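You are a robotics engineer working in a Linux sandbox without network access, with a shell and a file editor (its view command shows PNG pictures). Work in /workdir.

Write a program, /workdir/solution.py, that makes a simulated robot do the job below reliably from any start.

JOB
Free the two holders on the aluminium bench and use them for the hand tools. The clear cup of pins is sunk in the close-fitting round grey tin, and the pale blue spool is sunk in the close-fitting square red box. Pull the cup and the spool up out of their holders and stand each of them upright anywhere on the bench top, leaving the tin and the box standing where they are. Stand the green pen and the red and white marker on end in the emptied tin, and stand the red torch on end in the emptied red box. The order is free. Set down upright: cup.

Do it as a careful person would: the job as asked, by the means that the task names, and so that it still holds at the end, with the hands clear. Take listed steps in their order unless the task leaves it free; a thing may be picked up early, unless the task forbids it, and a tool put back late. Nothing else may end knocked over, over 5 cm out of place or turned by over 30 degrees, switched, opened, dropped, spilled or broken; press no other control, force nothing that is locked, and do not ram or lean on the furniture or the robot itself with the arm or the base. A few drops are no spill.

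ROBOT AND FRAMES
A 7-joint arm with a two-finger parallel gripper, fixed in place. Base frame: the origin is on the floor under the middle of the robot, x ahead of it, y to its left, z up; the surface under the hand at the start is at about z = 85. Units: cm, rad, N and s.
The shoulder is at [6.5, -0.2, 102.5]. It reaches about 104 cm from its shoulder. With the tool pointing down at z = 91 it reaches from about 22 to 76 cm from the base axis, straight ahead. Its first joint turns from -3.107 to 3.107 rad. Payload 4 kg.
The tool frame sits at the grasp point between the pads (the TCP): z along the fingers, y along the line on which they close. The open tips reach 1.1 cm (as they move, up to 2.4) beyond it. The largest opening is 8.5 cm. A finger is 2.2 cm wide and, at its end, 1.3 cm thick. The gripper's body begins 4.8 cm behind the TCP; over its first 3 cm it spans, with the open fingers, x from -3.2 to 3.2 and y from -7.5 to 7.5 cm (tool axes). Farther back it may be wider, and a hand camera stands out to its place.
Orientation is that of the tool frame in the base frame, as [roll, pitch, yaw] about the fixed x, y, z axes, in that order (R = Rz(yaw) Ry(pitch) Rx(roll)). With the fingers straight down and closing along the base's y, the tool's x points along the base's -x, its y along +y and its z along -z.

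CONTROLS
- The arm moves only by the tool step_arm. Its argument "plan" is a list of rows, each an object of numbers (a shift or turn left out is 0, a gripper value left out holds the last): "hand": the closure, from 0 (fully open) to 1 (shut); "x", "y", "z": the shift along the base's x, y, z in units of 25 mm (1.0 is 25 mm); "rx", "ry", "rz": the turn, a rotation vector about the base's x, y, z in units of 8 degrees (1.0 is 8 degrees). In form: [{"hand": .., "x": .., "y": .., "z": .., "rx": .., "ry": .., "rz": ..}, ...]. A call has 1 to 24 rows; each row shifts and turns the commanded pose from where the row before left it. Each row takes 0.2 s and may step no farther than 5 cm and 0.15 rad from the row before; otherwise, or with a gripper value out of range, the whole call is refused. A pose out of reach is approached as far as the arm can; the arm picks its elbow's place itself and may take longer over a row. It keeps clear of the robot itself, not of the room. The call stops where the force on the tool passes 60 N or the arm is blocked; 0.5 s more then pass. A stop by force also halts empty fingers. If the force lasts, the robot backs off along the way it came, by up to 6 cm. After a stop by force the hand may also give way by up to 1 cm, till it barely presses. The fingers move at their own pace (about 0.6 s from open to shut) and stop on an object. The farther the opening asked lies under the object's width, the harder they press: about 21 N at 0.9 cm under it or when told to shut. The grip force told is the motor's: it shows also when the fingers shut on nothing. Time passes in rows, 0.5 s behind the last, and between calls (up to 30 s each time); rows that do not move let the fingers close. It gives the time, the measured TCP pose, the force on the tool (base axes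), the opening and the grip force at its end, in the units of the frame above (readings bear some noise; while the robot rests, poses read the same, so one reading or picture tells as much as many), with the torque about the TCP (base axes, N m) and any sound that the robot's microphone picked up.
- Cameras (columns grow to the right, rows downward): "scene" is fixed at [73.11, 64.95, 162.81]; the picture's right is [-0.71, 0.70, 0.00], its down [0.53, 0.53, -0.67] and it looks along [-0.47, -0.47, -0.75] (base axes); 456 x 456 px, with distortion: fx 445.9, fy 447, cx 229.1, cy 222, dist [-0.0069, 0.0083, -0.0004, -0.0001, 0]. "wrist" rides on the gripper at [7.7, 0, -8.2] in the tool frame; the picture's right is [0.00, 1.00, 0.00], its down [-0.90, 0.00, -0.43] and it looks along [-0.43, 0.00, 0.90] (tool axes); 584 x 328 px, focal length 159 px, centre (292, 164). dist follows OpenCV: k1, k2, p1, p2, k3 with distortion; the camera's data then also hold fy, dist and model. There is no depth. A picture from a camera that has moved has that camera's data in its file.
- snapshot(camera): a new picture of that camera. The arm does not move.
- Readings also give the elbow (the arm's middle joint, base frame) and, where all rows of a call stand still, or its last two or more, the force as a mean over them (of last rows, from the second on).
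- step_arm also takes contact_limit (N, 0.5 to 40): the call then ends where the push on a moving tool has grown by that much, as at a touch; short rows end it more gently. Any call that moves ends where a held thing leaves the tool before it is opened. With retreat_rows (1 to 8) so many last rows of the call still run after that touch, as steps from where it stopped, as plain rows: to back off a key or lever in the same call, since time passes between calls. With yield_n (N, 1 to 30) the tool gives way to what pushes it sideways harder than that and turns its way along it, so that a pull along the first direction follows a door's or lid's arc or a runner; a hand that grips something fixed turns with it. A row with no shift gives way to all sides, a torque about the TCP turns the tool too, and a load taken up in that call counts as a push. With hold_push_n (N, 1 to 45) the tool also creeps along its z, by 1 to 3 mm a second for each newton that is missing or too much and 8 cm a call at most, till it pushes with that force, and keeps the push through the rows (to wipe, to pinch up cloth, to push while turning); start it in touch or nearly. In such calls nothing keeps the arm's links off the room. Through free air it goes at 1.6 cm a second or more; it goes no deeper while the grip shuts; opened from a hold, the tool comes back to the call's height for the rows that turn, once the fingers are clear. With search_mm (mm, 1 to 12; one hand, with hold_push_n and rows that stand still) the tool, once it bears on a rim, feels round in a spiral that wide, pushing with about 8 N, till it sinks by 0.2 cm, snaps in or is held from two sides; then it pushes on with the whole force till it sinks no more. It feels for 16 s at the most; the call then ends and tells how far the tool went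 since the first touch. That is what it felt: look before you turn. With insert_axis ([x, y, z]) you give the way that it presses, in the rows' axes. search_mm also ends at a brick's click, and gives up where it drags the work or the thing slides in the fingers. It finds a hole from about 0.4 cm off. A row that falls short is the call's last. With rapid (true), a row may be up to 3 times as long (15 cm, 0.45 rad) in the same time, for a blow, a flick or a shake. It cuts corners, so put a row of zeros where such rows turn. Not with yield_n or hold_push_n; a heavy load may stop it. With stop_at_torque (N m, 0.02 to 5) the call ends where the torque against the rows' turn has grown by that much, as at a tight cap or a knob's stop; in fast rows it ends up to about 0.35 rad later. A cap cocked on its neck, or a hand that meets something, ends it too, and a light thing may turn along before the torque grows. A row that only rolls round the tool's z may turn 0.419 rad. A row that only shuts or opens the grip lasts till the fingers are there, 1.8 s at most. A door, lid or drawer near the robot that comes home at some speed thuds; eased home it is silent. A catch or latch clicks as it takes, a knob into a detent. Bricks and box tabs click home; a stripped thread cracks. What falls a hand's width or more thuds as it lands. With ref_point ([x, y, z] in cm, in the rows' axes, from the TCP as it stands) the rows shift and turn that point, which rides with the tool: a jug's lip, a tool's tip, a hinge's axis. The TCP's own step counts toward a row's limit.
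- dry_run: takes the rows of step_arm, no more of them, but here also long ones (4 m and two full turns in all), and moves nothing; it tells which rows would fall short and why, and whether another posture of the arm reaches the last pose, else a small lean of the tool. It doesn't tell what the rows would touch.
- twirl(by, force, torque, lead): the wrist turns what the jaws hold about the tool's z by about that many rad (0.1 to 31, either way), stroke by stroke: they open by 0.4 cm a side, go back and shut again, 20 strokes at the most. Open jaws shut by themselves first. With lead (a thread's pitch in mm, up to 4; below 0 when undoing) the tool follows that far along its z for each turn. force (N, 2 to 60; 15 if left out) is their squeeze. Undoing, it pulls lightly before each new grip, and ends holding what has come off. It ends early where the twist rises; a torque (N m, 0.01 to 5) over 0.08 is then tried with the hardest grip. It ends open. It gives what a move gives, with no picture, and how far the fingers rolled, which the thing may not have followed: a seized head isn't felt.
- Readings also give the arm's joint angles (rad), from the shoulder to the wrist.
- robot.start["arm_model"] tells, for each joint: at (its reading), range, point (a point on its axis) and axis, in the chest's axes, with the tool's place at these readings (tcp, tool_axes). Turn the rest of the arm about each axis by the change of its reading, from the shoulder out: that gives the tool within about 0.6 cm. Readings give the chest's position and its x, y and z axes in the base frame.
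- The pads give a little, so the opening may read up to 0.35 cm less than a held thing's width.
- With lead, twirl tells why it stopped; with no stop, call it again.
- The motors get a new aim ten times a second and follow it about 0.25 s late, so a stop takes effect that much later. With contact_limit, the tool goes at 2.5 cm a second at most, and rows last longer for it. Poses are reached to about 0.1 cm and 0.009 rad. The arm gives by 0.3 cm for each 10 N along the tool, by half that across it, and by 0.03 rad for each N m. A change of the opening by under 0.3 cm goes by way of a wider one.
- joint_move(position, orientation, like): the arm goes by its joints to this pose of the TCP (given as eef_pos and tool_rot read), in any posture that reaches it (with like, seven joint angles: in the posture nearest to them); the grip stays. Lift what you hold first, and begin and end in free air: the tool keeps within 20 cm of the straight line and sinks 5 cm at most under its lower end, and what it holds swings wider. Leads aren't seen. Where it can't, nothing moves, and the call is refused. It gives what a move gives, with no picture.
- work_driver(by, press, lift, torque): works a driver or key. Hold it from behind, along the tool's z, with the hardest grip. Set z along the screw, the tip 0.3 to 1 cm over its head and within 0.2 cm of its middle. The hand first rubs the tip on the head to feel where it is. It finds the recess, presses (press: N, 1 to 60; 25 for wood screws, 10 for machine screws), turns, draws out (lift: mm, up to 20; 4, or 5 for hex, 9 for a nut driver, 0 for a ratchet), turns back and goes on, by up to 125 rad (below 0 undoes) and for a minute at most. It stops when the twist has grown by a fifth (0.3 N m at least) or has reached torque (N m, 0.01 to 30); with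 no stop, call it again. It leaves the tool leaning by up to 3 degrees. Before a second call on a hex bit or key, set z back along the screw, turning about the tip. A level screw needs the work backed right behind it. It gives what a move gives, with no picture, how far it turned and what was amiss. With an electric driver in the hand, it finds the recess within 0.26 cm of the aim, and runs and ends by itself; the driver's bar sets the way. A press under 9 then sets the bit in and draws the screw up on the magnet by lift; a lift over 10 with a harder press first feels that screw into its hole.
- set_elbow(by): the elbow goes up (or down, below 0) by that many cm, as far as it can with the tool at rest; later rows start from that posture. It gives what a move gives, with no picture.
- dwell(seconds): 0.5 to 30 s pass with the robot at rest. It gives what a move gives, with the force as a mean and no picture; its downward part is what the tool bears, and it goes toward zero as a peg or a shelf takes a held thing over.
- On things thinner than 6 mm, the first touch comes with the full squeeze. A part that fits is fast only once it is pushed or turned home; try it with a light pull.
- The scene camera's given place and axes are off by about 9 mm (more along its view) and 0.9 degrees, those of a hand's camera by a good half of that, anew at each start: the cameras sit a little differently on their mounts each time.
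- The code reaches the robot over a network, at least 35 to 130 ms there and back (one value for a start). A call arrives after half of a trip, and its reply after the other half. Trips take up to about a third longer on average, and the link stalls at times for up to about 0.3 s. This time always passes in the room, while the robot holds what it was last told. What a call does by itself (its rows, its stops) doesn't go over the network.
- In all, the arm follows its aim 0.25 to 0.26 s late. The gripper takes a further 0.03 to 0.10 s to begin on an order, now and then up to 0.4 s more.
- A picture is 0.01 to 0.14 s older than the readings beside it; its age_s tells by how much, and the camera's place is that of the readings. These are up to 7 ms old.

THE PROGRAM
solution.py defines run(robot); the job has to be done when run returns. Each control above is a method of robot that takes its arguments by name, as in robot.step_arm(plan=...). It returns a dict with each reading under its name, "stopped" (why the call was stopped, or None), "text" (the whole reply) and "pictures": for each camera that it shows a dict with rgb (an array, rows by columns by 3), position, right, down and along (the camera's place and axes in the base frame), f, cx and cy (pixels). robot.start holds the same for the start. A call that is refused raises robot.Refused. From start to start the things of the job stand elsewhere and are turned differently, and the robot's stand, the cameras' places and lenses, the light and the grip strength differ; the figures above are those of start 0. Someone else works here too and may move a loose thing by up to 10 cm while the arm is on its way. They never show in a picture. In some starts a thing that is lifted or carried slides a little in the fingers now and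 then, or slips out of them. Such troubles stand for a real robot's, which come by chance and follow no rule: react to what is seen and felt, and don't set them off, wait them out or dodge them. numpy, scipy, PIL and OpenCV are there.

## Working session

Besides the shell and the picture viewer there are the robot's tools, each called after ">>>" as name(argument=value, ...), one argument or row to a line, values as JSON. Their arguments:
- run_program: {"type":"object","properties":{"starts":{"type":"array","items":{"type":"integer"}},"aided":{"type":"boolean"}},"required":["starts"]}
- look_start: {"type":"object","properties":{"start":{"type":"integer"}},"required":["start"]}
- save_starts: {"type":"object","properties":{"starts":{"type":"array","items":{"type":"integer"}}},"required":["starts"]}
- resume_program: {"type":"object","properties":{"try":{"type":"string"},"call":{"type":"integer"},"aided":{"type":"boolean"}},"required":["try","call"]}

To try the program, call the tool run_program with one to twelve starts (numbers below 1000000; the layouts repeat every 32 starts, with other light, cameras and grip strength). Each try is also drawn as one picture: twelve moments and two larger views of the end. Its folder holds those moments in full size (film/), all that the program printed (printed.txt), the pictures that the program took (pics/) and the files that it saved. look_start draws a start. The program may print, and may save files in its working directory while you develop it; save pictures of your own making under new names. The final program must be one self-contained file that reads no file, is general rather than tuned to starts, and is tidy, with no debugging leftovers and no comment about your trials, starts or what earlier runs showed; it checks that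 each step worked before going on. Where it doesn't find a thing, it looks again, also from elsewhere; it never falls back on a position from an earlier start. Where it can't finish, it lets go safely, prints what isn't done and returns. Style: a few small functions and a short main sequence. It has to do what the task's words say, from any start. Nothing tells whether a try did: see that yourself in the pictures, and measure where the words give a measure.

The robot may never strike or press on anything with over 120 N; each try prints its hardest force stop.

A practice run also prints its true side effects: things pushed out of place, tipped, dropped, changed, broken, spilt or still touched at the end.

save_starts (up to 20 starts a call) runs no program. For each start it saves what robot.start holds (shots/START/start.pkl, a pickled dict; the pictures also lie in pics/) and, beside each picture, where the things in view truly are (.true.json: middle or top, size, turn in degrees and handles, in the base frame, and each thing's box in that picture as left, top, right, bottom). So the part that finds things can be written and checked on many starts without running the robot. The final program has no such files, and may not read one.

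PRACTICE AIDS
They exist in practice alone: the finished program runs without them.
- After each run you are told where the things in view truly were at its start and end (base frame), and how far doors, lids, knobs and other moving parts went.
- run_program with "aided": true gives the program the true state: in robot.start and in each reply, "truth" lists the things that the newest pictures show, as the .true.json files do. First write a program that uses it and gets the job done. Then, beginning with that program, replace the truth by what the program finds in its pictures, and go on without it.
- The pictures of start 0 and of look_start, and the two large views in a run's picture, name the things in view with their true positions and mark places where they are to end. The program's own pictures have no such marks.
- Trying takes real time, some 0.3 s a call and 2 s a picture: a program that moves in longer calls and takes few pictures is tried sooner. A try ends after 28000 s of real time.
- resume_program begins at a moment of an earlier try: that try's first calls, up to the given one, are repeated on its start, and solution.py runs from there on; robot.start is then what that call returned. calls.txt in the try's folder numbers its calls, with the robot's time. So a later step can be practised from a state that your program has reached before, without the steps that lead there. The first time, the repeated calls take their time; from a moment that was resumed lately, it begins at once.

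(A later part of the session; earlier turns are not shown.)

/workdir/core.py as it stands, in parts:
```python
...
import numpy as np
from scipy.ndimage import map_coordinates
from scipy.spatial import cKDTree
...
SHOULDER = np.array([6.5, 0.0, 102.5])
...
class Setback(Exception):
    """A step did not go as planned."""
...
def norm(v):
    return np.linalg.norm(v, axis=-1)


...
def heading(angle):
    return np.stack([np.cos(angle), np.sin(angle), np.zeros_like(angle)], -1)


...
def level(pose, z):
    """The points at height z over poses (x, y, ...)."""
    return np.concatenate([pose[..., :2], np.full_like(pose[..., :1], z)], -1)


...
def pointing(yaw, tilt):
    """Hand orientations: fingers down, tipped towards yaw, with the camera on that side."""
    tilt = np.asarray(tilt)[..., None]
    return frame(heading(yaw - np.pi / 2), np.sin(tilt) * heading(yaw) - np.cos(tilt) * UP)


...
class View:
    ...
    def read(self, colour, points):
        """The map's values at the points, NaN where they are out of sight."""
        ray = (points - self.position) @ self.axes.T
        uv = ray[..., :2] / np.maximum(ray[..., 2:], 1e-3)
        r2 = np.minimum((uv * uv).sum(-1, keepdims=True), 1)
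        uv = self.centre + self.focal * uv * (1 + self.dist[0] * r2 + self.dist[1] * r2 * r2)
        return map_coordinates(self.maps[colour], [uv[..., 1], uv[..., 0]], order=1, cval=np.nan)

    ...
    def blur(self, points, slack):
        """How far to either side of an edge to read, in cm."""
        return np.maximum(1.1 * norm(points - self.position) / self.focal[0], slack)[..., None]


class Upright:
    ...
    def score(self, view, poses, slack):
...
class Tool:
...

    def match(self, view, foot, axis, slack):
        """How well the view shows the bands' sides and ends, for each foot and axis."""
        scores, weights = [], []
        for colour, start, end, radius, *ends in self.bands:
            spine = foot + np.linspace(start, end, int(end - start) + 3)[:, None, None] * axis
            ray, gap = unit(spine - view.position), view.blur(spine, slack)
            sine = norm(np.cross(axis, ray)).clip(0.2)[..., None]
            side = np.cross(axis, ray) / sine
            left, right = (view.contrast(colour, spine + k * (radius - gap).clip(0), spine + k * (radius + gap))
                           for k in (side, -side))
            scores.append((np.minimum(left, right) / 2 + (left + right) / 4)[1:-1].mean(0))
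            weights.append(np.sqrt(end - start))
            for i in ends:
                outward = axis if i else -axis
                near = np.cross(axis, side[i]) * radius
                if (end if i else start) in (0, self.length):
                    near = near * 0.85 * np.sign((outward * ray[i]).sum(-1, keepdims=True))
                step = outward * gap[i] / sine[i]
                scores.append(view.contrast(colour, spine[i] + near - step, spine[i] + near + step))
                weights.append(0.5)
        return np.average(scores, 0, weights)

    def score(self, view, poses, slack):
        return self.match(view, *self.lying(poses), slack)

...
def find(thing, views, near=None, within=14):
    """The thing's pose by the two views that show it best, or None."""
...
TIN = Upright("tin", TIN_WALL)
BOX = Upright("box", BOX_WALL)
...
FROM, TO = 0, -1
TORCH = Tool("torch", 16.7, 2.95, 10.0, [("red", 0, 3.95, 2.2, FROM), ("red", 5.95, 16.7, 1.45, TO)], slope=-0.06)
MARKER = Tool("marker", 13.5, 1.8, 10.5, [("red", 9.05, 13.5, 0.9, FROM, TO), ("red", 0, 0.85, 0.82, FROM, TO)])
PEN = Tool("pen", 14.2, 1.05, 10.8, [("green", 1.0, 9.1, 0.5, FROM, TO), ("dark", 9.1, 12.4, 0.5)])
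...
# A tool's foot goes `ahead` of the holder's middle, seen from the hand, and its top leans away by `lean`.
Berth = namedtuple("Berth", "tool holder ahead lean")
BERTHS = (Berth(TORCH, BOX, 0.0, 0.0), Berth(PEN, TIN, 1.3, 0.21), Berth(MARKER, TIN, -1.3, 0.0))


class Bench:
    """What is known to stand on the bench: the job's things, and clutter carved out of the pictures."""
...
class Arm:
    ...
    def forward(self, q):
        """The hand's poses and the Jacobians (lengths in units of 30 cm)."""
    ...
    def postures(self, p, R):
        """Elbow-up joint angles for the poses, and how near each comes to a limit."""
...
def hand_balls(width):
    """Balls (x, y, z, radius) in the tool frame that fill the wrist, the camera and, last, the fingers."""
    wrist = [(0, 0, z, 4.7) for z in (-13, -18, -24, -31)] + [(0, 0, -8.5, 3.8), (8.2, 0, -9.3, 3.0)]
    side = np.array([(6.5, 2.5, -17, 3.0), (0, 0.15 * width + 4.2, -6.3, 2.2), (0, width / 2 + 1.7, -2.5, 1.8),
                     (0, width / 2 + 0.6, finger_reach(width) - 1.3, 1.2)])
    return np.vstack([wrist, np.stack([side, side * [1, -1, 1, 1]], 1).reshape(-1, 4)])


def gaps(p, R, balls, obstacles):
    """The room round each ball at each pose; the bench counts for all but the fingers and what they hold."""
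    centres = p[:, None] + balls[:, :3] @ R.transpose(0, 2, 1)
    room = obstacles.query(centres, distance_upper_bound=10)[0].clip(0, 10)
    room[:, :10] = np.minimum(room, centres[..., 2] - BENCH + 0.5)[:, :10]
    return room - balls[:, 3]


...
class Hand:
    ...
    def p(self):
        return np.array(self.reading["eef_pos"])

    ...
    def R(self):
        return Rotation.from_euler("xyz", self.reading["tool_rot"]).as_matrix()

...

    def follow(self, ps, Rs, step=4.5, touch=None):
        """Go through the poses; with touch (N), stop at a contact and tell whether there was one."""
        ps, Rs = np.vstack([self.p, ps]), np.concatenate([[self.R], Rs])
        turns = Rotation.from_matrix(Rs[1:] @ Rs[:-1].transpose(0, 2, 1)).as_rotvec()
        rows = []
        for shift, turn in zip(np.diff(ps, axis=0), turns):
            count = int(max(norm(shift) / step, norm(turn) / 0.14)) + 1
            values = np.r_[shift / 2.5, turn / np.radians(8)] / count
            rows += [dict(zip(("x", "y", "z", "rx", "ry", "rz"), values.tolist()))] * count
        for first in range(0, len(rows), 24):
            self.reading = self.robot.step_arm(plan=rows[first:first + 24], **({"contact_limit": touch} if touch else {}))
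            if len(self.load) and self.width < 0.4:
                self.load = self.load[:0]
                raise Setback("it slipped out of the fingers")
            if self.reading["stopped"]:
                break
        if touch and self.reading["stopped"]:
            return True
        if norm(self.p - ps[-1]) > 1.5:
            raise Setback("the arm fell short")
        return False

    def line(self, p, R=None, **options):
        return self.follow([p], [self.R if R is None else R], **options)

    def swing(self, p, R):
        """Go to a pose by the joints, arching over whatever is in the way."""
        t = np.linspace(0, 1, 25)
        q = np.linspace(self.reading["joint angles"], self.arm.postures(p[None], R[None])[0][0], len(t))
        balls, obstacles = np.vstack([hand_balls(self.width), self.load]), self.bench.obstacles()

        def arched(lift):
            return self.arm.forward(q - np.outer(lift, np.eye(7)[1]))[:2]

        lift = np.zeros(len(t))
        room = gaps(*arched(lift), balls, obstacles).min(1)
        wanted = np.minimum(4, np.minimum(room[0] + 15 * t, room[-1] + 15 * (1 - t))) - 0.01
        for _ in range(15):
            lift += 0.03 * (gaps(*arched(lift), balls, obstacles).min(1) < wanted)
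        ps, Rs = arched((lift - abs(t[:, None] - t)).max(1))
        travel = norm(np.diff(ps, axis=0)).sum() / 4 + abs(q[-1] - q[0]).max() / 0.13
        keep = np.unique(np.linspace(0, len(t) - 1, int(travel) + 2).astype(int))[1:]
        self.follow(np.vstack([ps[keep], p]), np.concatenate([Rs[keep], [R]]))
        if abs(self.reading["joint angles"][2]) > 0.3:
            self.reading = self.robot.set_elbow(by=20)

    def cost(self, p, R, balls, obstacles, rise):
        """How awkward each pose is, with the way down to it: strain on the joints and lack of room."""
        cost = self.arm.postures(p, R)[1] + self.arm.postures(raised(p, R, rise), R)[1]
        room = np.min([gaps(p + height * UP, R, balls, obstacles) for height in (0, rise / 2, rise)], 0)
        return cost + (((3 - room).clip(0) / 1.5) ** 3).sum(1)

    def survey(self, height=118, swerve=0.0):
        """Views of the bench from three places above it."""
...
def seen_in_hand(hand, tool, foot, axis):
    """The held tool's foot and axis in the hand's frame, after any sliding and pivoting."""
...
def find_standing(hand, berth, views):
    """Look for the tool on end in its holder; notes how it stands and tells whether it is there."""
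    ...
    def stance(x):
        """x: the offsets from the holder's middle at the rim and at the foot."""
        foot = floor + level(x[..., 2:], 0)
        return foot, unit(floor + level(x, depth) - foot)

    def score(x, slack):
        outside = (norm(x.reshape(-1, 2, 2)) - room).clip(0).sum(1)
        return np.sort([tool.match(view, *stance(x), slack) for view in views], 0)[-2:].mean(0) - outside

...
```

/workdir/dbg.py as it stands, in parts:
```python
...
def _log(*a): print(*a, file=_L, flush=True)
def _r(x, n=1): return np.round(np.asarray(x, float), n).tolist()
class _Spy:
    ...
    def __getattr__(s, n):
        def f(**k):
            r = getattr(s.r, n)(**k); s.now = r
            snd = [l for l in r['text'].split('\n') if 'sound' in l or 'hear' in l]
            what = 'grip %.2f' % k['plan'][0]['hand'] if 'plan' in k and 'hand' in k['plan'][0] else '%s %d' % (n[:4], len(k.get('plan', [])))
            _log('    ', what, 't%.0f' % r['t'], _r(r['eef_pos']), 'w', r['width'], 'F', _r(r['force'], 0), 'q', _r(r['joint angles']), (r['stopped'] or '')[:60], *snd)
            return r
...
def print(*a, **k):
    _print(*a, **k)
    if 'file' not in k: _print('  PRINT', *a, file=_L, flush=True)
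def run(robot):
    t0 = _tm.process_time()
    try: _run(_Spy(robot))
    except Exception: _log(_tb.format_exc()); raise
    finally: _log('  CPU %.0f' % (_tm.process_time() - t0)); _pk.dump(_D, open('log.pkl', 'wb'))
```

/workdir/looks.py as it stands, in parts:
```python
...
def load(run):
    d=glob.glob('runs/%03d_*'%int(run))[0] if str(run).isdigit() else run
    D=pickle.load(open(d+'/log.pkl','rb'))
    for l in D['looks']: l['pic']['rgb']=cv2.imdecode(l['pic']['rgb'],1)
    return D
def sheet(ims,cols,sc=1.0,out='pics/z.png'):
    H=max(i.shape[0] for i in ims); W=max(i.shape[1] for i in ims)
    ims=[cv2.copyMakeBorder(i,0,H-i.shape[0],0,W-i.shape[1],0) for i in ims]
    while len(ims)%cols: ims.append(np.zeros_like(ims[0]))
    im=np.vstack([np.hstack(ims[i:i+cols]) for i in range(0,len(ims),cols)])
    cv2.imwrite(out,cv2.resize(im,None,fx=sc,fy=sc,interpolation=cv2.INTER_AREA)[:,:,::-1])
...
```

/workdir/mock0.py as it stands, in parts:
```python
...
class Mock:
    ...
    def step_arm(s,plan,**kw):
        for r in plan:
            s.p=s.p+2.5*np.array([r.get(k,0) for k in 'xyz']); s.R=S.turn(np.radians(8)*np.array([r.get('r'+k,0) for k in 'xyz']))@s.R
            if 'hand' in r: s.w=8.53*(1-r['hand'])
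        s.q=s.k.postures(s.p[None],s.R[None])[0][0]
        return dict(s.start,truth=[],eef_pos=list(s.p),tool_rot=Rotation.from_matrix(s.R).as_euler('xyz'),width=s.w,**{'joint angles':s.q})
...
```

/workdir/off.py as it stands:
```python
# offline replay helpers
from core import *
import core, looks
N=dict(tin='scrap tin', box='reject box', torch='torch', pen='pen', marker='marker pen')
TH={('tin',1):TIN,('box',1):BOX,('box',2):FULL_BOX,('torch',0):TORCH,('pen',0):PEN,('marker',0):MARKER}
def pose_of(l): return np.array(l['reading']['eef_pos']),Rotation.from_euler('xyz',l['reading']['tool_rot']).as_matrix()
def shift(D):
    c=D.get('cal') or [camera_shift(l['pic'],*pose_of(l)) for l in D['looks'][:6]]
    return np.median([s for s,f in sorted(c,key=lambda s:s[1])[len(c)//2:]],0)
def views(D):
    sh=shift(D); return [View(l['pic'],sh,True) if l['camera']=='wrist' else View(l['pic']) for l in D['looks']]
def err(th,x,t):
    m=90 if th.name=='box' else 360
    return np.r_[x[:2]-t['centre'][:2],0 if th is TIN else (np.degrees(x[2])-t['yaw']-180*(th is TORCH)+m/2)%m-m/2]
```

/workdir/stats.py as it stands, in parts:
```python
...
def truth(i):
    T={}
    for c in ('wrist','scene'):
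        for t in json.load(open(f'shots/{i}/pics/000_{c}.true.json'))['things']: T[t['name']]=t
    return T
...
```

>>> run_program(
  starts=[0,1,2,6],
  aided=true,
)

```text
start 0: the program crashed; ended at 196 s after 90 calls; force stops 0; side effects: none; picture: runs/010_start0/film.png
truly, at the start (base frame, cm): pin cup middle [33.6, 37.1, 89.7], turned -45.0 degrees; aluminium bench top top [47.0, 36.9, 85.0], turned -45.0 degrees; sleeving spool middle [49.1, 31.5, 90.1], turned -45.0 degrees; marker pen middle [16.0, 47.5, 85.9], turned 16.0 degrees; scrap tin middle [33.6, 37.1, 88.5], turned -45.0 degrees; pen middle [2.0, 40.2, 85.5], turned 68.0 degrees; torch middle [55.6, 7.7, 87.2], turned -169.0 degrees; reject box middle [49.1, 31.5, 87.9], turned -45.0 degrees; hopper lid middle [16.8, 68.2, 99.0], turned to -0.0 degrees (shut 0.0, open 112.0)
truly, at the end (base frame, cm): pin cup middle [38.7, 56.3, 89.3], turned -38.0 degrees; aluminium bench top top [47.0, 36.9, 85.0], turned -45.0 degrees; sleeving spool middle [53.5, 47.9, 89.7], turned -36.0 degrees; marker pen middle [16.0, 47.5, 85.9], turned 16.0 degrees; scrap tin middle [33.6, 37.1, 88.5], turned -45.0 degrees; pen middle [2.0, 40.2, 85.5], turned 68.0 degrees; torch middle [48.6, 31.8, 93.6], turned -36.0 degrees; reject box middle [49.1, 31.5, 87.9], turned -45.0 degrees; hopper lid middle [16.8, 68.2, 99.0], turned to -0.0 degrees (shut 0.0, open 112.0)
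truly, parts that move: hopper lid turns from 0 (shut) to 112 (open) degrees: -0 at the start, -0 to -0 on the way, -0 at the end; backlight button slides from 0 (shut) to 4 (open) mm: -0 at the start, -0 to -0 on the way, -0 at the end
torch: it was not seen standing in the box
torch: the torch was not found
Traceback (most recent call last):
  File "solution.py", line 820, in run
    try: _run(_Spy(robot))
         ~~~~^^^^^^^^^^^^^
  File "solution.py", line 748, in run
    steps = take_stock(hand, freed, attempt)
  File "solution.py", line 730, in take_stock
    views = hand.survey(*((118, 0.0), (112, -0.3), (118, 0.25))[attempt % 3])
  File "solution.py", line 505, in survey
    self.swing(level(SHOULDER + distance * heading(yaw), height), pointing(yaw, 0.2))
    ~~~~~~~~~~^^^^^^^^^^^^^^^^^^^^^^^^^^^^^^^^^^^^^^^^^^^^^^^^^^^^^^^^^^^^^^^^^^^^^^^
  File "solution.py", line 489, in swing
    self.follow(np.vstack([ps[keep], p]), np.concatenate([Rs[keep], [R]]))
    ~~~~~~~~~~~^^^^^^^^^^^^^^^^^^^^^^^^^^^^^^^^^^^^^^^^^^^^^^^^^^^^^^^^^^^
  File "solution.py", line 466, in follow
    raise Setback("the arm fell short")
<run_path>.Setback: the arm fell short

start 1: the program crashed; ended at 15 s after 6 calls; force stops 0; side effects: none; picture: runs/010_start1/film.png
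truly, at the start (base frame, cm): pin cup middle [35.2, 21.1, 89.7], turned -45.0 degrees; aluminium bench top top [43.5, 40.5, 85.0], turned -45.0 degrees; sleeving spool middle [50.8, 15.4, 90.1], turned -45.0 degrees; marker pen middle [45.9, 45.5, 85.9], turned -3.0 degrees; scrap tin middle [35.2, 21.1, 88.5], turned -45.0 degrees; pen middle [13.9, 38.7, 85.5], turned -28.0 degrees; torch middle [30.2, 9.7, 87.2], turned -65.0 degrees; reject box middle [50.8, 15.4, 87.9], turned -45.0 degrees
truly, at the end (base frame, cm): pin cup middle [35.2, 21.1, 89.7], turned -45.0 degrees; aluminium bench top top [43.5, 40.5, 85.0], turned -45.0 degrees; sleeving spool middle [50.8, 15.4, 90.1], turned -45.0 degrees; marker pen middle [45.9, 45.5, 85.9], turned -3.0 degrees; scrap tin middle [35.2, 21.1, 88.5], turned -45.0 degrees; pen middle [13.9, 38.7, 85.5], turned -28.0 degrees; torch middle [30.2, 9.7, 87.2], turned -65.0 degrees; reject box middle [50.8, 15.4, 87.9], turned -45.0 degrees; hopper lid middle [13.3, 71.7, 99.0], turned to -0.0 degrees (shut 0.0, open 112.0)
truly, parts that move: hopper lid turns from 0 (shut) to 112 (open) degrees: -0 at the start, -0 to -0 on the way, -0 at the end
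Traceback (most recent call last):
  File "solution.py", line 820, in run
    try: _run(_Spy(robot))
         ~~~~^^^^^^^^^^^^^
  File "solution.py", line 748, in run
    steps = take_stock(hand, freed, attempt)
  File "solution.py", line 730, in take_stock
    views = hand.survey(*((118, 0.0), (112, -0.3), (118, 0.25))[attempt % 3])
  File "solution.py", line 505, in survey
    self.swing(level(SHOULDER + distance * heading(yaw), height), pointing(yaw, 0.2))
    ~~~~~~~~~~^^^^^^^^^^^^^^^^^^^^^^^^^^^^^^^^^^^^^^^^^^^^^^^^^^^^^^^^^^^^^^^^^^^^^^^
  File "solution.py", line 489, in swing
    self.follow(np.vstack([ps[keep], p]), np.concatenate([Rs[keep], [R]]))
    ~~~~~~~~~~~^^^^^^^^^^^^^^^^^^^^^^^^^^^^^^^^^^^^^^^^^^^^^^^^^^^^^^^^^^^
  File "solution.py", line 466, in follow
    raise Setback("the arm fell short")
<run_path>.Setback: the arm fell short

start 2: the program crashed; ended at 194 s after 94 calls; force stops 0; side effects: none; picture: runs/010_start2/film.png
truly, at the start (base frame, cm): pin cup middle [33.7, 37.1, 89.7], turned -45.0 degrees; aluminium bench top top [40.0, 44.0, 85.0], turned -45.0 degrees; sleeving spool middle [49.2, 31.4, 90.1], turned -45.0 degrees; marker pen middle [42.0, 61.0, 85.9], turned 47.0 degrees; scrap tin middle [33.7, 37.1, 88.5], turned -45.0 degrees; pen middle [2.1, 46.3, 85.5], turned 43.0 degrees; torch middle [26.4, 19.4, 87.2], turned 113.0 degrees; reject box middle [49.2, 31.4, 87.9], turned -45.0 degrees
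truly, at the end (base frame, cm): pin cup middle [21.7, 48.9, 89.3], turned -26.0 degrees; aluminium bench top top [40.0, 44.0, 85.0], turned -45.0 degrees; sleeving spool middle [54.4, 12.1, 89.7], turned -68.0 degrees; marker pen middle [42.0, 61.0, 85.9], turned 47.0 degrees; scrap tin middle [33.7, 37.1, 88.5], turned -45.0 degrees; pen middle [2.1, 46.3, 85.5], turned 43.0 degrees; torch middle [49.1, 31.3, 93.6], turned 129.0 degrees; reject box middle [49.2, 31.4, 87.9], turned -45.0 degrees
truly, parts that move: hopper lid turns from 0 (shut) to 112 (open) degrees: -0 at the start, -0 to -0 on the way, -0 at the end
torch: the torch was not found
torch: it was not seen standing in the box
torch: the torch was not found
Traceback (most recent call last):
  File "solution.py", line 754, in run
    step(hand, item)
    ~~~~^^^^^^^^^^^^
  File "solution.py", line 693, in stand_tool
    foot, axis = pick_up(hand, berth)
                 ~~~~~~~^^^^^^^^^^^^^
  File "solution.py", line 640, in pick_up
    pose = reach_for(hand, tool, grasps, costs, opening)
  File "solution.py", line 528, in reach_for
    raise Setback(f"the {thing.name} was not found")
<run_path>.Setback: the torch was not found

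During handling of the above exception, another exception occurred:

Traceback (most recent call last):
  File "solution.py", line 820, in run
    try: _run(_Spy(robot))
         ~~~~^^^^^^^^^^^^^
  File "solution.py", line 758, in run
    back_off(hand)
    ~~~~~~~~^^^^^^
  File "solution.py", line 725, in back_off
    hand.line(raised(hand.p, hand.R, 10))
    ~~~~~~~~~^^^^^^^^^^^^^^^^^^^^^^^^^^^^
  File "solution.py", line 470, in line
    return self.follow([p], [self.R if R is None else R], **options)
           ~~~~~~~~~~~^^^^^^^^^^^^^^^^^^^^^^^^^^^^^^^^^^^^^^^^^^^^^^
  File "solution.py", line 466, in follow
    raise Setback("the arm fell short")
<run_path>.Setback: the arm fell short

start 6: the program crashed; ended at 14 s after 6 calls; force stops 0; side effects: none; picture: runs/010_start6/film.png
truly, at the start (base frame, cm): pin cup middle [41.6, 27.5, 89.7], turned -45.0 degrees; aluminium bench top top [47.0, 44.0, 85.0], turned -45.0 degrees; sleeving spool middle [57.1, 21.8, 90.1], turned -45.0 degrees; marker pen middle [35.3, 59.4, 85.9], turned 161.0 degrees; scrap tin middle [41.6, 27.5, 88.5], turned -45.0 degrees; pen middle [17.2, 32.3, 85.5], turned 86.0 degrees; torch middle [46.9, 14.5, 87.2], turned 176.0 degrees; reject box middle [57.1, 21.8, 87.9], turned -45.0 degrees
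truly, at the end (base frame, cm): pin cup middle [41.6, 27.5, 89.7], turned -45.0 degrees; aluminium bench top top [47.0, 44.0, 85.0], turned -45.0 degrees; sleeving spool middle [57.1, 21.8, 90.1], turned -45.0 degrees; marker pen middle [35.3, 59.4, 85.9], turned 161.0 degrees; scrap tin middle [41.6, 27.5, 88.5], turned -45.0 degrees; pen middle [17.2, 32.3, 85.5], turned 86.0 degrees; torch middle [46.9, 14.5, 87.2], turned 176.0 degrees; reject box middle [57.1, 21.8, 87.9], turned -45.0 degrees; hopper lid middle [16.8, 75.2, 99.0], turned to -0.0 degrees (shut 0.0, open 112.0)
truly, parts that move: hopper lid turns from 0 (shut) to 112 (open) degrees: -0 at the start, -0 to -0 on the way, -0 at the end
Traceback (most recent call last):
  File "solution.py", line 820, in run
    try: _run(_Spy(robot))
         ~~~~^^^^^^^^^^^^^
  File "solution.py", line 748, in run
    steps = take_stock(hand, freed, attempt)
  File "solution.py", line 730, in take_stock
    views = hand.survey(*((118, 0.0), (112, -0.3), (118, 0.25))[attempt % 3])
  File "solution.py", line 505, in survey
    self.swing(level(SHOULDER + distance * heading(yaw), height), pointing(yaw, 0.2))
    ~~~~~~~~~~^^^^^^^^^^^^^^^^^^^^^^^^^^^^^^^^^^^^^^^^^^^^^^^^^^^^^^^^^^^^^^^^^^^^^^^
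  File "solution.py", line 489, in swing
    self.follow(np.vstack([ps[keep], p]), np.concatenate([Rs[keep], [R]]))
    ~~~~~~~~~~~^^^^^^^^^^^^^^^^^^^^^^^^^^^^^^^^^^^^^^^^^^^^^^^^^^^^^^^^^^^
  File "solution.py", line 466, in follow
    raise Setback("the arm fell short")
<run_path>.Setback: the arm fell short
```

```bash
cd /workdir && for k in 1 6; do grep "^     [sgd]" runs/010_start$k/log.txt | cut -c1-170; done; echo; grep "^     s" runs/010_start0/log.txt | tail -4 | cut -c1-170;  grep -B1 "set_" runs/010_start[02]/log.txt | cut -c24-170 | head -30; grep -h "STAND\|INHAND\|FIND torch\|TRUTH torch" runs/010_start[02]/log.txt; wc -l core.py; grep -c '^$' core.py
```

```text
     grip 0.00 t1 [26.2, 27.0, 114.8] w 8.54 F [0.0, -0.0, -0.0] q [0.9, 0.1, 0.0, 1.5, 0.0, 1.6, 2.2] 
     step 24 t8 [12.3, 33.6, 118.0] w 8.54 F [-0.0, -0.0, 1.0] q [1.9, -0.1, 0.4, 1.5, 0.0, 1.5, -0.0] 
     step 1 t9 [12.3, 33.5, 118.0] w 8.54 F [-1.0, 0.0, -0.0] q [1.9, -0.1, 0.4, 1.5, 0.0, 1.5, -0.0] 
     set_ 0 t10 [12.3, 33.5, 118.0] w 8.54 F [0.0, 0.0, -1.0] q [1.9, -0.1, 0.4, 1.5, 0.0, 1.5, -0.0] 
     step 19 t15 [23.2, 36.5, 119.1] w 8.54 F [-1.0, -1.0, 0.0] q [3.1, -0.2, 1.6, 1.4, 0.3, 1.5, -0.3] 
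     grip 0.00 t1 [31.0, 21.3, 120.0] w 8.55 F [0.0, 1.0, 0.0] q [0.7, 0.0, 0.0, 1.3, 0.0, 1.8, 2.4] 
     step 24 t8 [12.3, 33.5, 118.0] w 8.55 F [0.0, -0.0, -0.0] q [1.7, -0.1, 0.3, 1.5, 0.0, 1.5, -0.0] 
     step 1 t9 [12.3, 33.5, 118.0] w 8.55 F [-0.0, 0.0, 1.0] q [1.7, -0.1, 0.3, 1.5, 0.0, 1.5, -0.0] 
     set_ 0 t10 [12.3, 33.5, 118.0] w 8.55 F [0.0, 0.0, 0.0] q [1.7, -0.1, 0.3, 1.5, 0.0, 1.5, -0.0] 
     step 18 t14 [23.6, 36.5, 118.9] w 8.55 F [-0.0, 1.0, 0.0] q [3.0, -0.3, 1.6, 1.4, 0.4, 1.6, -0.3] 

     step 3 t182 [44.8, -11.8, 121.8] w 8.49 F [-0.0, 0.0, 0.0] q [0.1, 0.1, 0.5, 1.2, -0.1, 1.6, 0.0] 
     step 11 t185 [45.2, 9.9, 118.0] w 8.49 F [0.0, 0.0, 0.0] q [0.4, 0.1, 0.2, 1.4, -0.0, 1.5, 0.0] 
     step 14 t189 [35.5, 40.7, 118.0] w 8.49 F [-0.0, -1.0, 1.0] q [0.9, 0.3, -0.1, 1.1, 0.0, 1.6, -0.0] 
     step 15 t196 [5.7, 35.2, 118.3] w 8.49 F [0.0, -0.0, -0.0] q [2.6, 0.7, 2.3, 1.5, -0.8, 2.0, 1.0] 
-     step 1 t10 [12.3, 33.5, 117.9] w 8.53 F [1.0, 0.0, -0.0] q [-0.4, 0.2, -2.0, 1.5, 0.2, 1.5, -0.1] 
:     set_ 0 t11 [12.3, 33.5, 117.9] w 8.53 F [0.0, -1.0, -0.0] q [-0.4, 0.2, -2.0, 1.5, 0.2, 1.5, -0.1] 

-     step 1 t18 [44.7, 32.2, 118.0] w 8.53 F [-0.0, 0.0, -1.0] q [0.2, 0.5, -1.0, 1.0, 0.4, 1.6, -0.3] 
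:     set_ 0 t20 [44.7, 32.2, 118.0] w 8.53 F [-0.0, -0.0, 0.0] q [0.4, 0.4, -0.5, 1.0, 0.2, 1.6, -0.1] 

-     step 21 t36 [33.6, 37.6, 106.3] w 8.53 F [0.0, 0.0, -0.0] q [0.5, 0.4, -0.6, 1.3, 0.3, 1.5, 0.2] 
:     set_ 0 t37 [33.7, 37.6, 106.3] w 8.53 F [0.0, -1.0, -0.0] q [0.7, 0.4, -0.4, 1.3, 0.2, 1.4, 0.2] 

-     step 12 t70 [49.2, 31.5, 106.0] w 8.54 F [-0.0, -0.0, -0.0] q [0.4, 0.6, -0.4, 1.1, 0.2, 1.5, 0.5] 
:     set_ 0 t72 [49.2, 31.5, 106.0] w 8.54 F [-0.0, 1.0, -0.0] q [0.6, 0.6, -0.1, 1.1, 0.1, 1.5, 0.6] 

-     step 24 t112 [57.6, 8.0, 99.7] w 8.48 F [-0.0, 1.0, -0.0] q [0.5, 1.0, 1.0, 0.8, -0.6, 2.0, 0.4] 
:     set_ 0 t114 [57.6, 8.0, 99.7] w 8.48 F [-1.0, 1.0, -0.0] q [0.3, 0.9, 0.4, 0.8, -0.2, 1.9, 0.2] 

-     step 1 t134 [48.4, 32.0, 104.2] w 2.95 F [0.0, 0.0, -1.0] q [1.7, 1.1, 1.2, 1.4, 0.3, 1.3, -1.7] 
:     set_ 0 t136 [48.4, 32.0, 104.2] w 2.95 F [-0.0, 1.0, -2.0] q [1.4, 0.8, 0.3, 1.3, 0.9, 1.6, -2.2] 

-     step 16 t169 [44.8, -11.8, 112.0] w 8.49 F [-0.0, -0.0, 1.0] q [0.1, 0.1, 0.5, 1.6, -0.0, 1.3, 0.0] 
:     set_ 0 t170 [44.8, -11.7, 112.0] w 8.49 F [-0.0, 0.0, -0.0] q [0.1, 0.1, 0.5, 1.6, -0.0, 1.3, 0.0] 

-     step 15 t11 [44.7, 32.3, 117.9] w 8.53 F [-0.0, -0.0, -0.0] q [0.9, 0.3, 0.3, 1.1, -0.1, 1.6, 0.1] 
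:     set_ 0 t12 [44.6, 32.3, 117.9] w 8.53 F [0.0, -1.0, 0.0] q [0.9, 0.3, 0.3, 1.1, -0.1, 1.6, 0.1] 

-     step 17 t17 [46.6, -0.0, 118.1] w 8.53 F [0.0, -1.0, 1.0] q [0.5, 0.1, 0.6, 1.4, -0.1, 1.5, 0.1] 
:     set_ 0 t18 [46.6, 0.0, 118.1] w 8.53 F [-0.0, 0.0, -1.0] q [0.5, 0.1, 0.6, 1.4, -0.1, 1.5, 0.1] 

-     step 1 t30 [33.4, 36.8, 106.2] w 8.53 F [0.0, 1.0, 1.0] q [1.2, 0.4, 0.5, 1.4, -0.2, 1.4, -1.6] 
:     set_ 0 t31 [33.4, 36.8, 106.2] w 8.53 F [-1.0, 1.0, 0.0] q [1.2, 0.4, 0.5, 1.4, -0.2, 1.4, -1.6] 

  FIND torch look 2 n 3 [55.5, 7.8, 0.2] fit 0.72 err [-0.07, 0.07] 1 
  FIND torch look 9 n 1 [55.4, 7.8, 0.2] fit 0.77 err [-0.22, 0.12] 1 
  FIND torch look 10 n 1 [55.3, 7.8, 0.2] fit 0.76 err [-0.27, 0.08] 1 
  INHAND torch look 11 [-0.1, -0.3, -0.2] fit 0.32 true off before [0.1, 0.0, -0.3] after [-0.0, 0.0, -0.1] tilt 0 est -1
  INHAND torch look 12 [-0.1, -0.6, -0.0] fit 0.19 true off before [-0.1, -0.0, -0.1] after [-0.1, -0.0, -0.1] tilt 91 est 90
  STAND torch look 13 [0.7, -0.2, 0.9, -0.2] fit 0.22 False
  TRUTH torch [48.6, 31.8, 93.6] yaw -36.0 tilt 93 z [85.1, 102.1]
  FIND torch look 16 n 3 [48.5, 44.2, 1.6] fit 0.21 err [-0.06, 12.4] -52 NONE
  STAND torch look 16 [0.1, -0.1, 0.1, 0.0] fit 0.36 False
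  TRUTH torch [48.6, 31.8, 93.6] yaw -36.0 tilt 93 z [85.1, 102.1]
  STAND pen look 16 [2.6, -1.1, -0.8, 2.1] fit 0.18 False
  FIND torch look 2 n 3 [26.5, 19.6, 5.1] fit 0.45 err [0.05, 0.23] 1 NONE
  STAND torch look 2 [1.5, 0.7, 1.1, 0.2] fit 0.03 False
  TRUTH torch [26.4, 19.4, 87.2] yaw 113.0 tilt 0 z [85.0, 89.4]
  FIND torch look 11 n 3 [26.3, 19.7, 5.1] fit 0.59 err [-0.11, 0.27] 1 
  STAND pen look 11 [-2.1, 2.6, -1.4, 3.1] fit 0.22 False
  FIND torch look 12 n 1 [26.5, 19.5, 5.1] fit 0.59 err [0.08, 0.13] 1 
  FIND torch look 13 n 1 [26.5, 19.4, 5.1] fit 0.64 err [0.11, -0.05] 0 
  INHAND torch look 14 [-0.5, 0.1, -0.0] fit 0.38 true off before [-0.2, 0.0, -0.3] after [-0.6, 0.0, -0.0] tilt 0 est -4
  INHAND torch look 15 [0.5, -0.6, -0.2] fit 0.13 true off before [-0.6, 0.1, -0.0] after [-0.6, 0.1, -0.0] tilt 94 est 90
  STAND torch look 16 [-0.9, 0.7, -0.9, 0.6] fit 0.27 False
  TRUTH torch [49.1, 31.3, 93.6] yaw 129.0 tilt 93 z [85.1, 102.1]
  FIND torch look 19 n 3 [59.1, 29.6, 6.1] fit 0.28 err [10.05, -1.69] 39 NONE
  STAND torch look 19 [0.0, 0.2, 0.4, 0.1] fit 0.33 False
  TRUTH torch [49.1, 31.3, 93.6] yaw 129.0 tilt 93 z [85.1, 102.1]
759 core.py
147
```

```bash
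cd /workdir && cat > t7.py <<'E'
from off import *
D=looks.load('runs/010_start2'); V=views(D); ims=[]
for k in (0,1,12,14,15,16):
    im=D['looks'][k]['pic']['rgb']; ims+= [im[:,142:442],np.repeat((V[k].maps['red']*255).astype(np.uint8)[:,142:442,None],3,2)]
looks.sheet(ims,6,0.85)
E
python t7.py
```

```text
(no output)
```

View /workdir/pics/z.png

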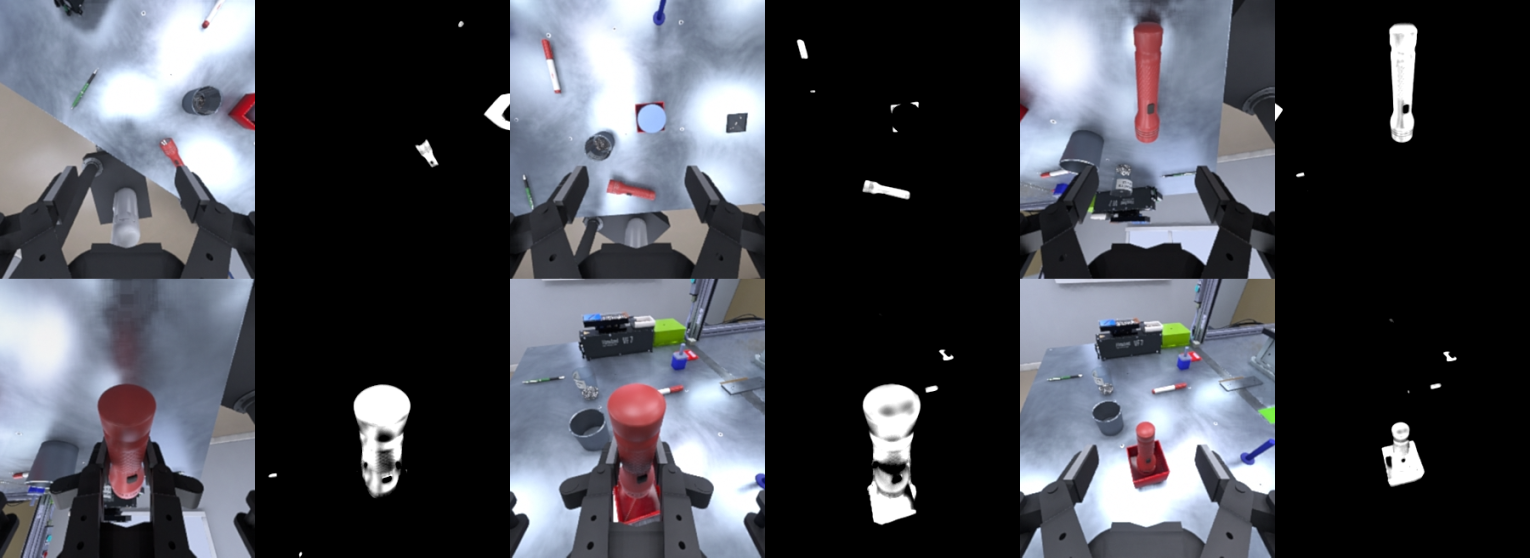

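```bash
cd /workdir && cat > ed.py <<'E'
class Ed:
    def __init__(s,f='core.py'): s.f=f; s.s=open(f).read()
    def rep(s,a,b):
        assert s.s.count(a)==1,(s.s.count(a),a); s.s=s.s.replace(a,b)
    def between(s,a,b,new):
        i=s.s.index(a); j=s.s.index(b,i) if b else len(s.s); s.s=s.s[:i]+new+s.s[j:]
    def save(s):
        open(s.f,'w').write(s.s); compile(s.s,s.f,'exec')
        open('solution.py','w').write(open('core.py').read()+open('dbg.py').read())
E
python - <<'E'
from ed import Ed
e=Ed()
e.rep("from scipy.ndimage import map_coordinates","from scipy.ndimage import map_coordinates, maximum_filter1d")
e.rep('''    def match(self, view, foot, axis, slack):
        """How well the view shows the bands' sides and ends, for each foot and axis."""
        scores, weights = [], []
        for colour, start, end, radius, *ends in self.bands:
''','''    def match(self, view, foot, axis, slack, bands=None):
        """How well the view shows the bands' sides and ends, for each foot and axis."""
        scores, weights = [], []
        for colour, start, end, radius, *ends in bands or self.bands:
''')
e.rep("view.blur(spine, slack)","view.blur(spine, max(slack, 0.17 * radius))")
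e.rep('''Berth = namedtuple("Berth", "tool holder ahead lean")
BERTHS = (Berth(TORCH, BOX, 0.0, 0.0), Berth(PEN, TIN, 1.3, 0.21), Berth(MARKER, TIN, -1.3, 0.0))
''','''# `shows` are its bands that can be seen once it stands there.
Berth = namedtuple("Berth", "tool holder ahead lean shows")
BERTHS = (Berth(TORCH, BOX, 0.0, 0.0, [("red", 11.5, 16.7, 1.45, TO)]),
          Berth(PEN, TIN, 1.3, 0.21, [("green", 4.0, 9.1, 0.5, TO), PEN.bands[1]]),
          Berth(MARKER, TIN, -1.3, 0.0, MARKER.bands[:1]))
''')
e.rep("tool.match(view, *stance(x), slack) for","tool.match(view, *stance(x), slack, berth.shows) for")
e.between("        for first in range(0, len(rows), 24):","        if touch and self","""        for first in range(0, len(rows), 24):
            self.take(self.robot.step_arm(plan=rows[first:first + 24], **({"contact_limit": touch} if touch else {})))
            if self.reading["stopped"]:
                break
""")
e.rep('''    def follow(self''','''    def take(self, reading):
        self.reading = reading
        if len(self.load) and self.width < 0.4:
            self.load = self.load[:0]
            raise Setback("it slipped out of the fingers")

    def follow(self''')
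e.between("    def swing(self","    def cost(self",'''    def swing(self, p, R):
        """Go to a pose by the joints, in short legs, arching over whatever is in the way."""
        t = np.linspace(0, 1, 25)
        q = np.linspace(self.reading["joint angles"], self.arm.postures(p[None], R[None])[0][0], len(t))
        balls, obstacles = np.vstack([hand_balls(self.width), self.load]), self.bench.obstacles()

        def room(lift):
            return gaps(*self.arm.forward(q - np.outer(lift, np.eye(7)[1]))[:2], balls, obstacles).min(1)

        lift = np.zeros(len(t))
        first, last = room(lift)[[0, -1]]
        wanted = np.minimum(4, np.minimum(first + 15 * t, last + 15 * (1 - t))) - 0.01
        for _ in range(15):
            lift += 0.03 * (room(lift) < wanted)
        legs = int(abs(q[-1] - q[0]).max() / 0.9) + 1
        stops = np.linspace(0, len(t) - 1, legs + 1).astype(int)
        way = (q - np.outer(maximum_filter1d(lift, 2 * (len(t) // legs) + 1), np.eye(7)[1]))[stops]
        way = way[(norm(way - q[0]) > 0) & (norm(way - q[-1]) > 0)]
        for position, orientation, like in [*zip(*self.arm.forward(way)[:2], way), (p, R, q[-1])]:
            try:
                angles = Rotation.from_matrix(orientation).as_euler("xyz")
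                self.take(self.robot.joint_move(position=position.tolist(), orientation=angles.tolist(), like=like.tolist()))
            except self.robot.Refused:
                self.line(position, orientation)
            if norm(self.p - position) > 1.5:
                raise Setback("the arm fell short")

''')
e.save()
d=Ed('dbg.py')
d.rep("            r = getattr(s.r, n)(**k); s.now = r\n","""            try: r = getattr(s.r, n)(**k)
            except s.Refused as x: _log('  REFUSED', n, str(x)[:100], _r(k.get('like', []))); raise
            s.now = r
""")
d.rep("(r['stopped'] or '')[:60], *snd)","(r['stopped'] or '')[:60], *snd, 'LIKE %.2f' % abs(np.array(k['like']) - r['joint angles']).max() if 'like' in k else '')")
d.rep("except Exception: _log(_tb.format_exc()); raise","except Exception as x: _log(_tb.format_exc()); _print('CRASH', repr(x))")
d.save()
E
cat > t6.py <<'E'
from off import *
import types
for run in ('runs/010_start0','runs/010_start2'):
  D=looks.load(run); V=views(D)
  for name,k,i,n,near in D['finds']:
    th=TH[name,k]
    if name=='torch':
        x=find(th,V[i-n+1:i+1],near)
        if x is not None: print(name,i,err(th,x,D['looks'][i]['truth'][N[name]]).round(2),np.round([th.score(v,x[None],0)[0] for v in V[i-n+1:i+1]],2))
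  bf=core.best_fit
  def spy(*a):
      r=bf(*a); print('   fit',r[0].round(1),round(r[1],2)); return r
  core.best_fit=spy
  b=Bench(); b.poses['box']=np.array(D['looks'][3]['truth']['reject box']['centre']); h=types.SimpleNamespace(bench=b)
  for ks in ([[0,1,2],[13],[14,15,16]] if run[-1]=='0' else [[0,1,2],[16],[17,18,19]]): print(ks); find_standing(h,BERTHS[0],[V[k] for k in ks])
  for k,l in enumerate(D['looks']):
      if 'held' in l:
          h.look=lambda: V[k]; h.p,h.R=pose_of(l); print('held',k); seen_in_hand(h,TORCH,*l['held'][1:])
  core.best_fit=bf
E
python t6.py
```

```text
torch 2 [-0.1   0.06  0.75] [0.78 0.74 0.62]
torch 9 [-0.29  0.1   0.85] [0.94]
torch 10 [-0.31  0.07  0.62] [0.92]
[0, 1, 2]
   fit [ 0.9  1.   1.1 -0.5] 0.11
[13]
   fit [ 0.5 -0.3  0.8 -0.6] 0.75
[14, 15, 16]
   fit [0.  0.3 0.1 0.4] 0.8
held 11
   fit [-0.2 -0.3 -0.2] 0.79
held 12
   fit [-0.  -0.3  0.3] 0.53
torch 2 [-0.06  0.12  1.35] [0.35 0.57 0.23]
torch 11 [-0.12  0.3   1.22] [0.   0.65 0.59]
torch 12 [0.12 0.04 0.82] [0.9]
torch 13 [ 0.11 -0.03  0.06] [0.94]
[0, 1, 2]
   fit [ 0.8  0.9  1.1 -0.6] 0.09
[16]
   fit [-0.9  1.  -0.9  1.3] 0.64
[17, 18, 19]
   fit [ 0.8  0.   1.6 -0.1] 0.7
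held 14
   fit [-0.5 -0.3 -0.2] 0.73
held 15
   fit [ 0.4 -0.4 -0.1] 0.36
```

```bash
cd /workdir && cat > t8.py <<'E'
from off import *
from stats import truth
D=looks.load('runs/010_start2')
m=np.all([l['pic']['rgb'].max(-1)<110 for l in D['looks'] if l['reading']['width']>8.3],0); m[:170]=0
m=cv2.dilate(m.astype(np.uint8),np.ones((11,11)))>0
P=[]
rng=np.random.default_rng(0)
for i in range(32):
    for n in ('torch','pen','marker pen','scrap tin','reject box'):
        t=truth(i)[n]
        for k in range(6):
            c=np.array(t['centre'])+(k>0)*np.r_[rng.uniform(-8,8,2),0]
            if c[:2].sum()>36: P.append(c+np.linspace(-6,6,7)[:,None]*heading(np.radians(t['yaw'])))
P=np.array(P); print(P.shape)
def vis(yaw,d,tilt,h=118):
    R=pointing(yaw,tilt); p=level(SHOULDER+d*heading(yaw),h); c=p+R@[7.7,0,-8.2]; A=np.array([[0,1,0],[-.9,0,-.43],[-.43,0,.9]])@R.T
    r=(P-c)@A.T; uv=(r[...,:2]/r[...,2:].clip(1e-3)*159+[292,164]).round().astype(int)
    ok=(uv>=3).all(-1)&(uv<[581,325]).all(-1); return (ok&~m[uv[...,1].clip(0,327),uv[...,0].clip(0,583)]).mean(1)
C=[(y,d,t) for y in np.arange(-0.2,1.7,0.15) for d in (28,32,36,40,45,50) for t in (0,0.1,0.2,0.3)]
Vs=np.array([vis(*c) for c in C])
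def sc(v): s=np.sort(v,0)[-2:].mean(0); return (s<0.7).mean()+0.2*(s<0.95).mean()
print('now',sc([vis(1.4,34,.2),vis(.7,50,.2),vis(0,40,.2)]))
for tr in range(4):
    idx=list(rng.integers(len(C),size=3))
    for it in range(9):
        k=it%3; o=[idx[j] for j in range(3) if j!=k]
        idx[k]=int(np.argmin([sc(Vs[o+[j]])+ (min(abs(C[j][0]-C[a][0]) for a in o)<0.5) for j in range(len(C))]))
    print(np.round(sorted(C[j] for j in idx),2).tolist(),sc(Vs[idx]))
for S in ([(1.25,36,.1),(.65,45,.1),(.05,36,.1)],[(1.25,32,.2),(.65,42,.2),(.05,36,.2)],[(1.3,40,.1),(.7,40,.1),(.1,40,.1)]): print(S,sc([vis(*s) for s in S]))
E
python t8.py
```

```text
(944, 7, 3)
now 0.06906779661016949
[[0.4, 36.0, 0.3], [1.0, 32.0, 0.3], [1.6, 50.0, 0.2]] 0.01843220338983051
[[-0.2, 32.0, 0.3], [0.55, 28.0, 0.3], [1.15, 50.0, 0.1]] 0.014194915254237288
[[0.1, 50.0, 0.2], [0.7, 32.0, 0.3], [1.45, 32.0, 0.3]] 0.015254237288135594
[[0.1, 50.0, 0.2], [0.7, 32.0, 0.3], [1.45, 32.0, 0.3]] 0.015254237288135594
[(1.25, 36, 0.1), (0.65, 45, 0.1), (0.05, 36, 0.1)] 0.04152542372881356
[(1.25, 32, 0.2), (0.65, 42, 0.2), (0.05, 36, 0.2)] 0.03728813559322034
[(1.3, 40, 0.1), (0.7, 40, 0.1), (0.1, 40, 0.1)] 0.04576271186440678
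```

```bash
cd /workdir && python - <<'E'
from ed import Ed
e=Ed()
e.rep("stations = [(1.4 + swerve, 34), (0.7 + swerve, 50), (swerve, 40)]","stations = [(1.25 + swerve, 46), (0.7 + swerve, 31), (0.1 + swerve, 50)]")
e.rep("pointing(yaw, 0.2))","pointing(yaw, 0.25))")
e.save()
E
cat > lg.sh <<'E'
#!/bin/bash
# usage: lg.sh run pattern
for d in runs/$1_start*; do echo "== $d"; grep -h "$2" $d/log.txt | cut -c1-${3:-150}; done
E
chmod +x lg.sh
```

```text
(no output)
```

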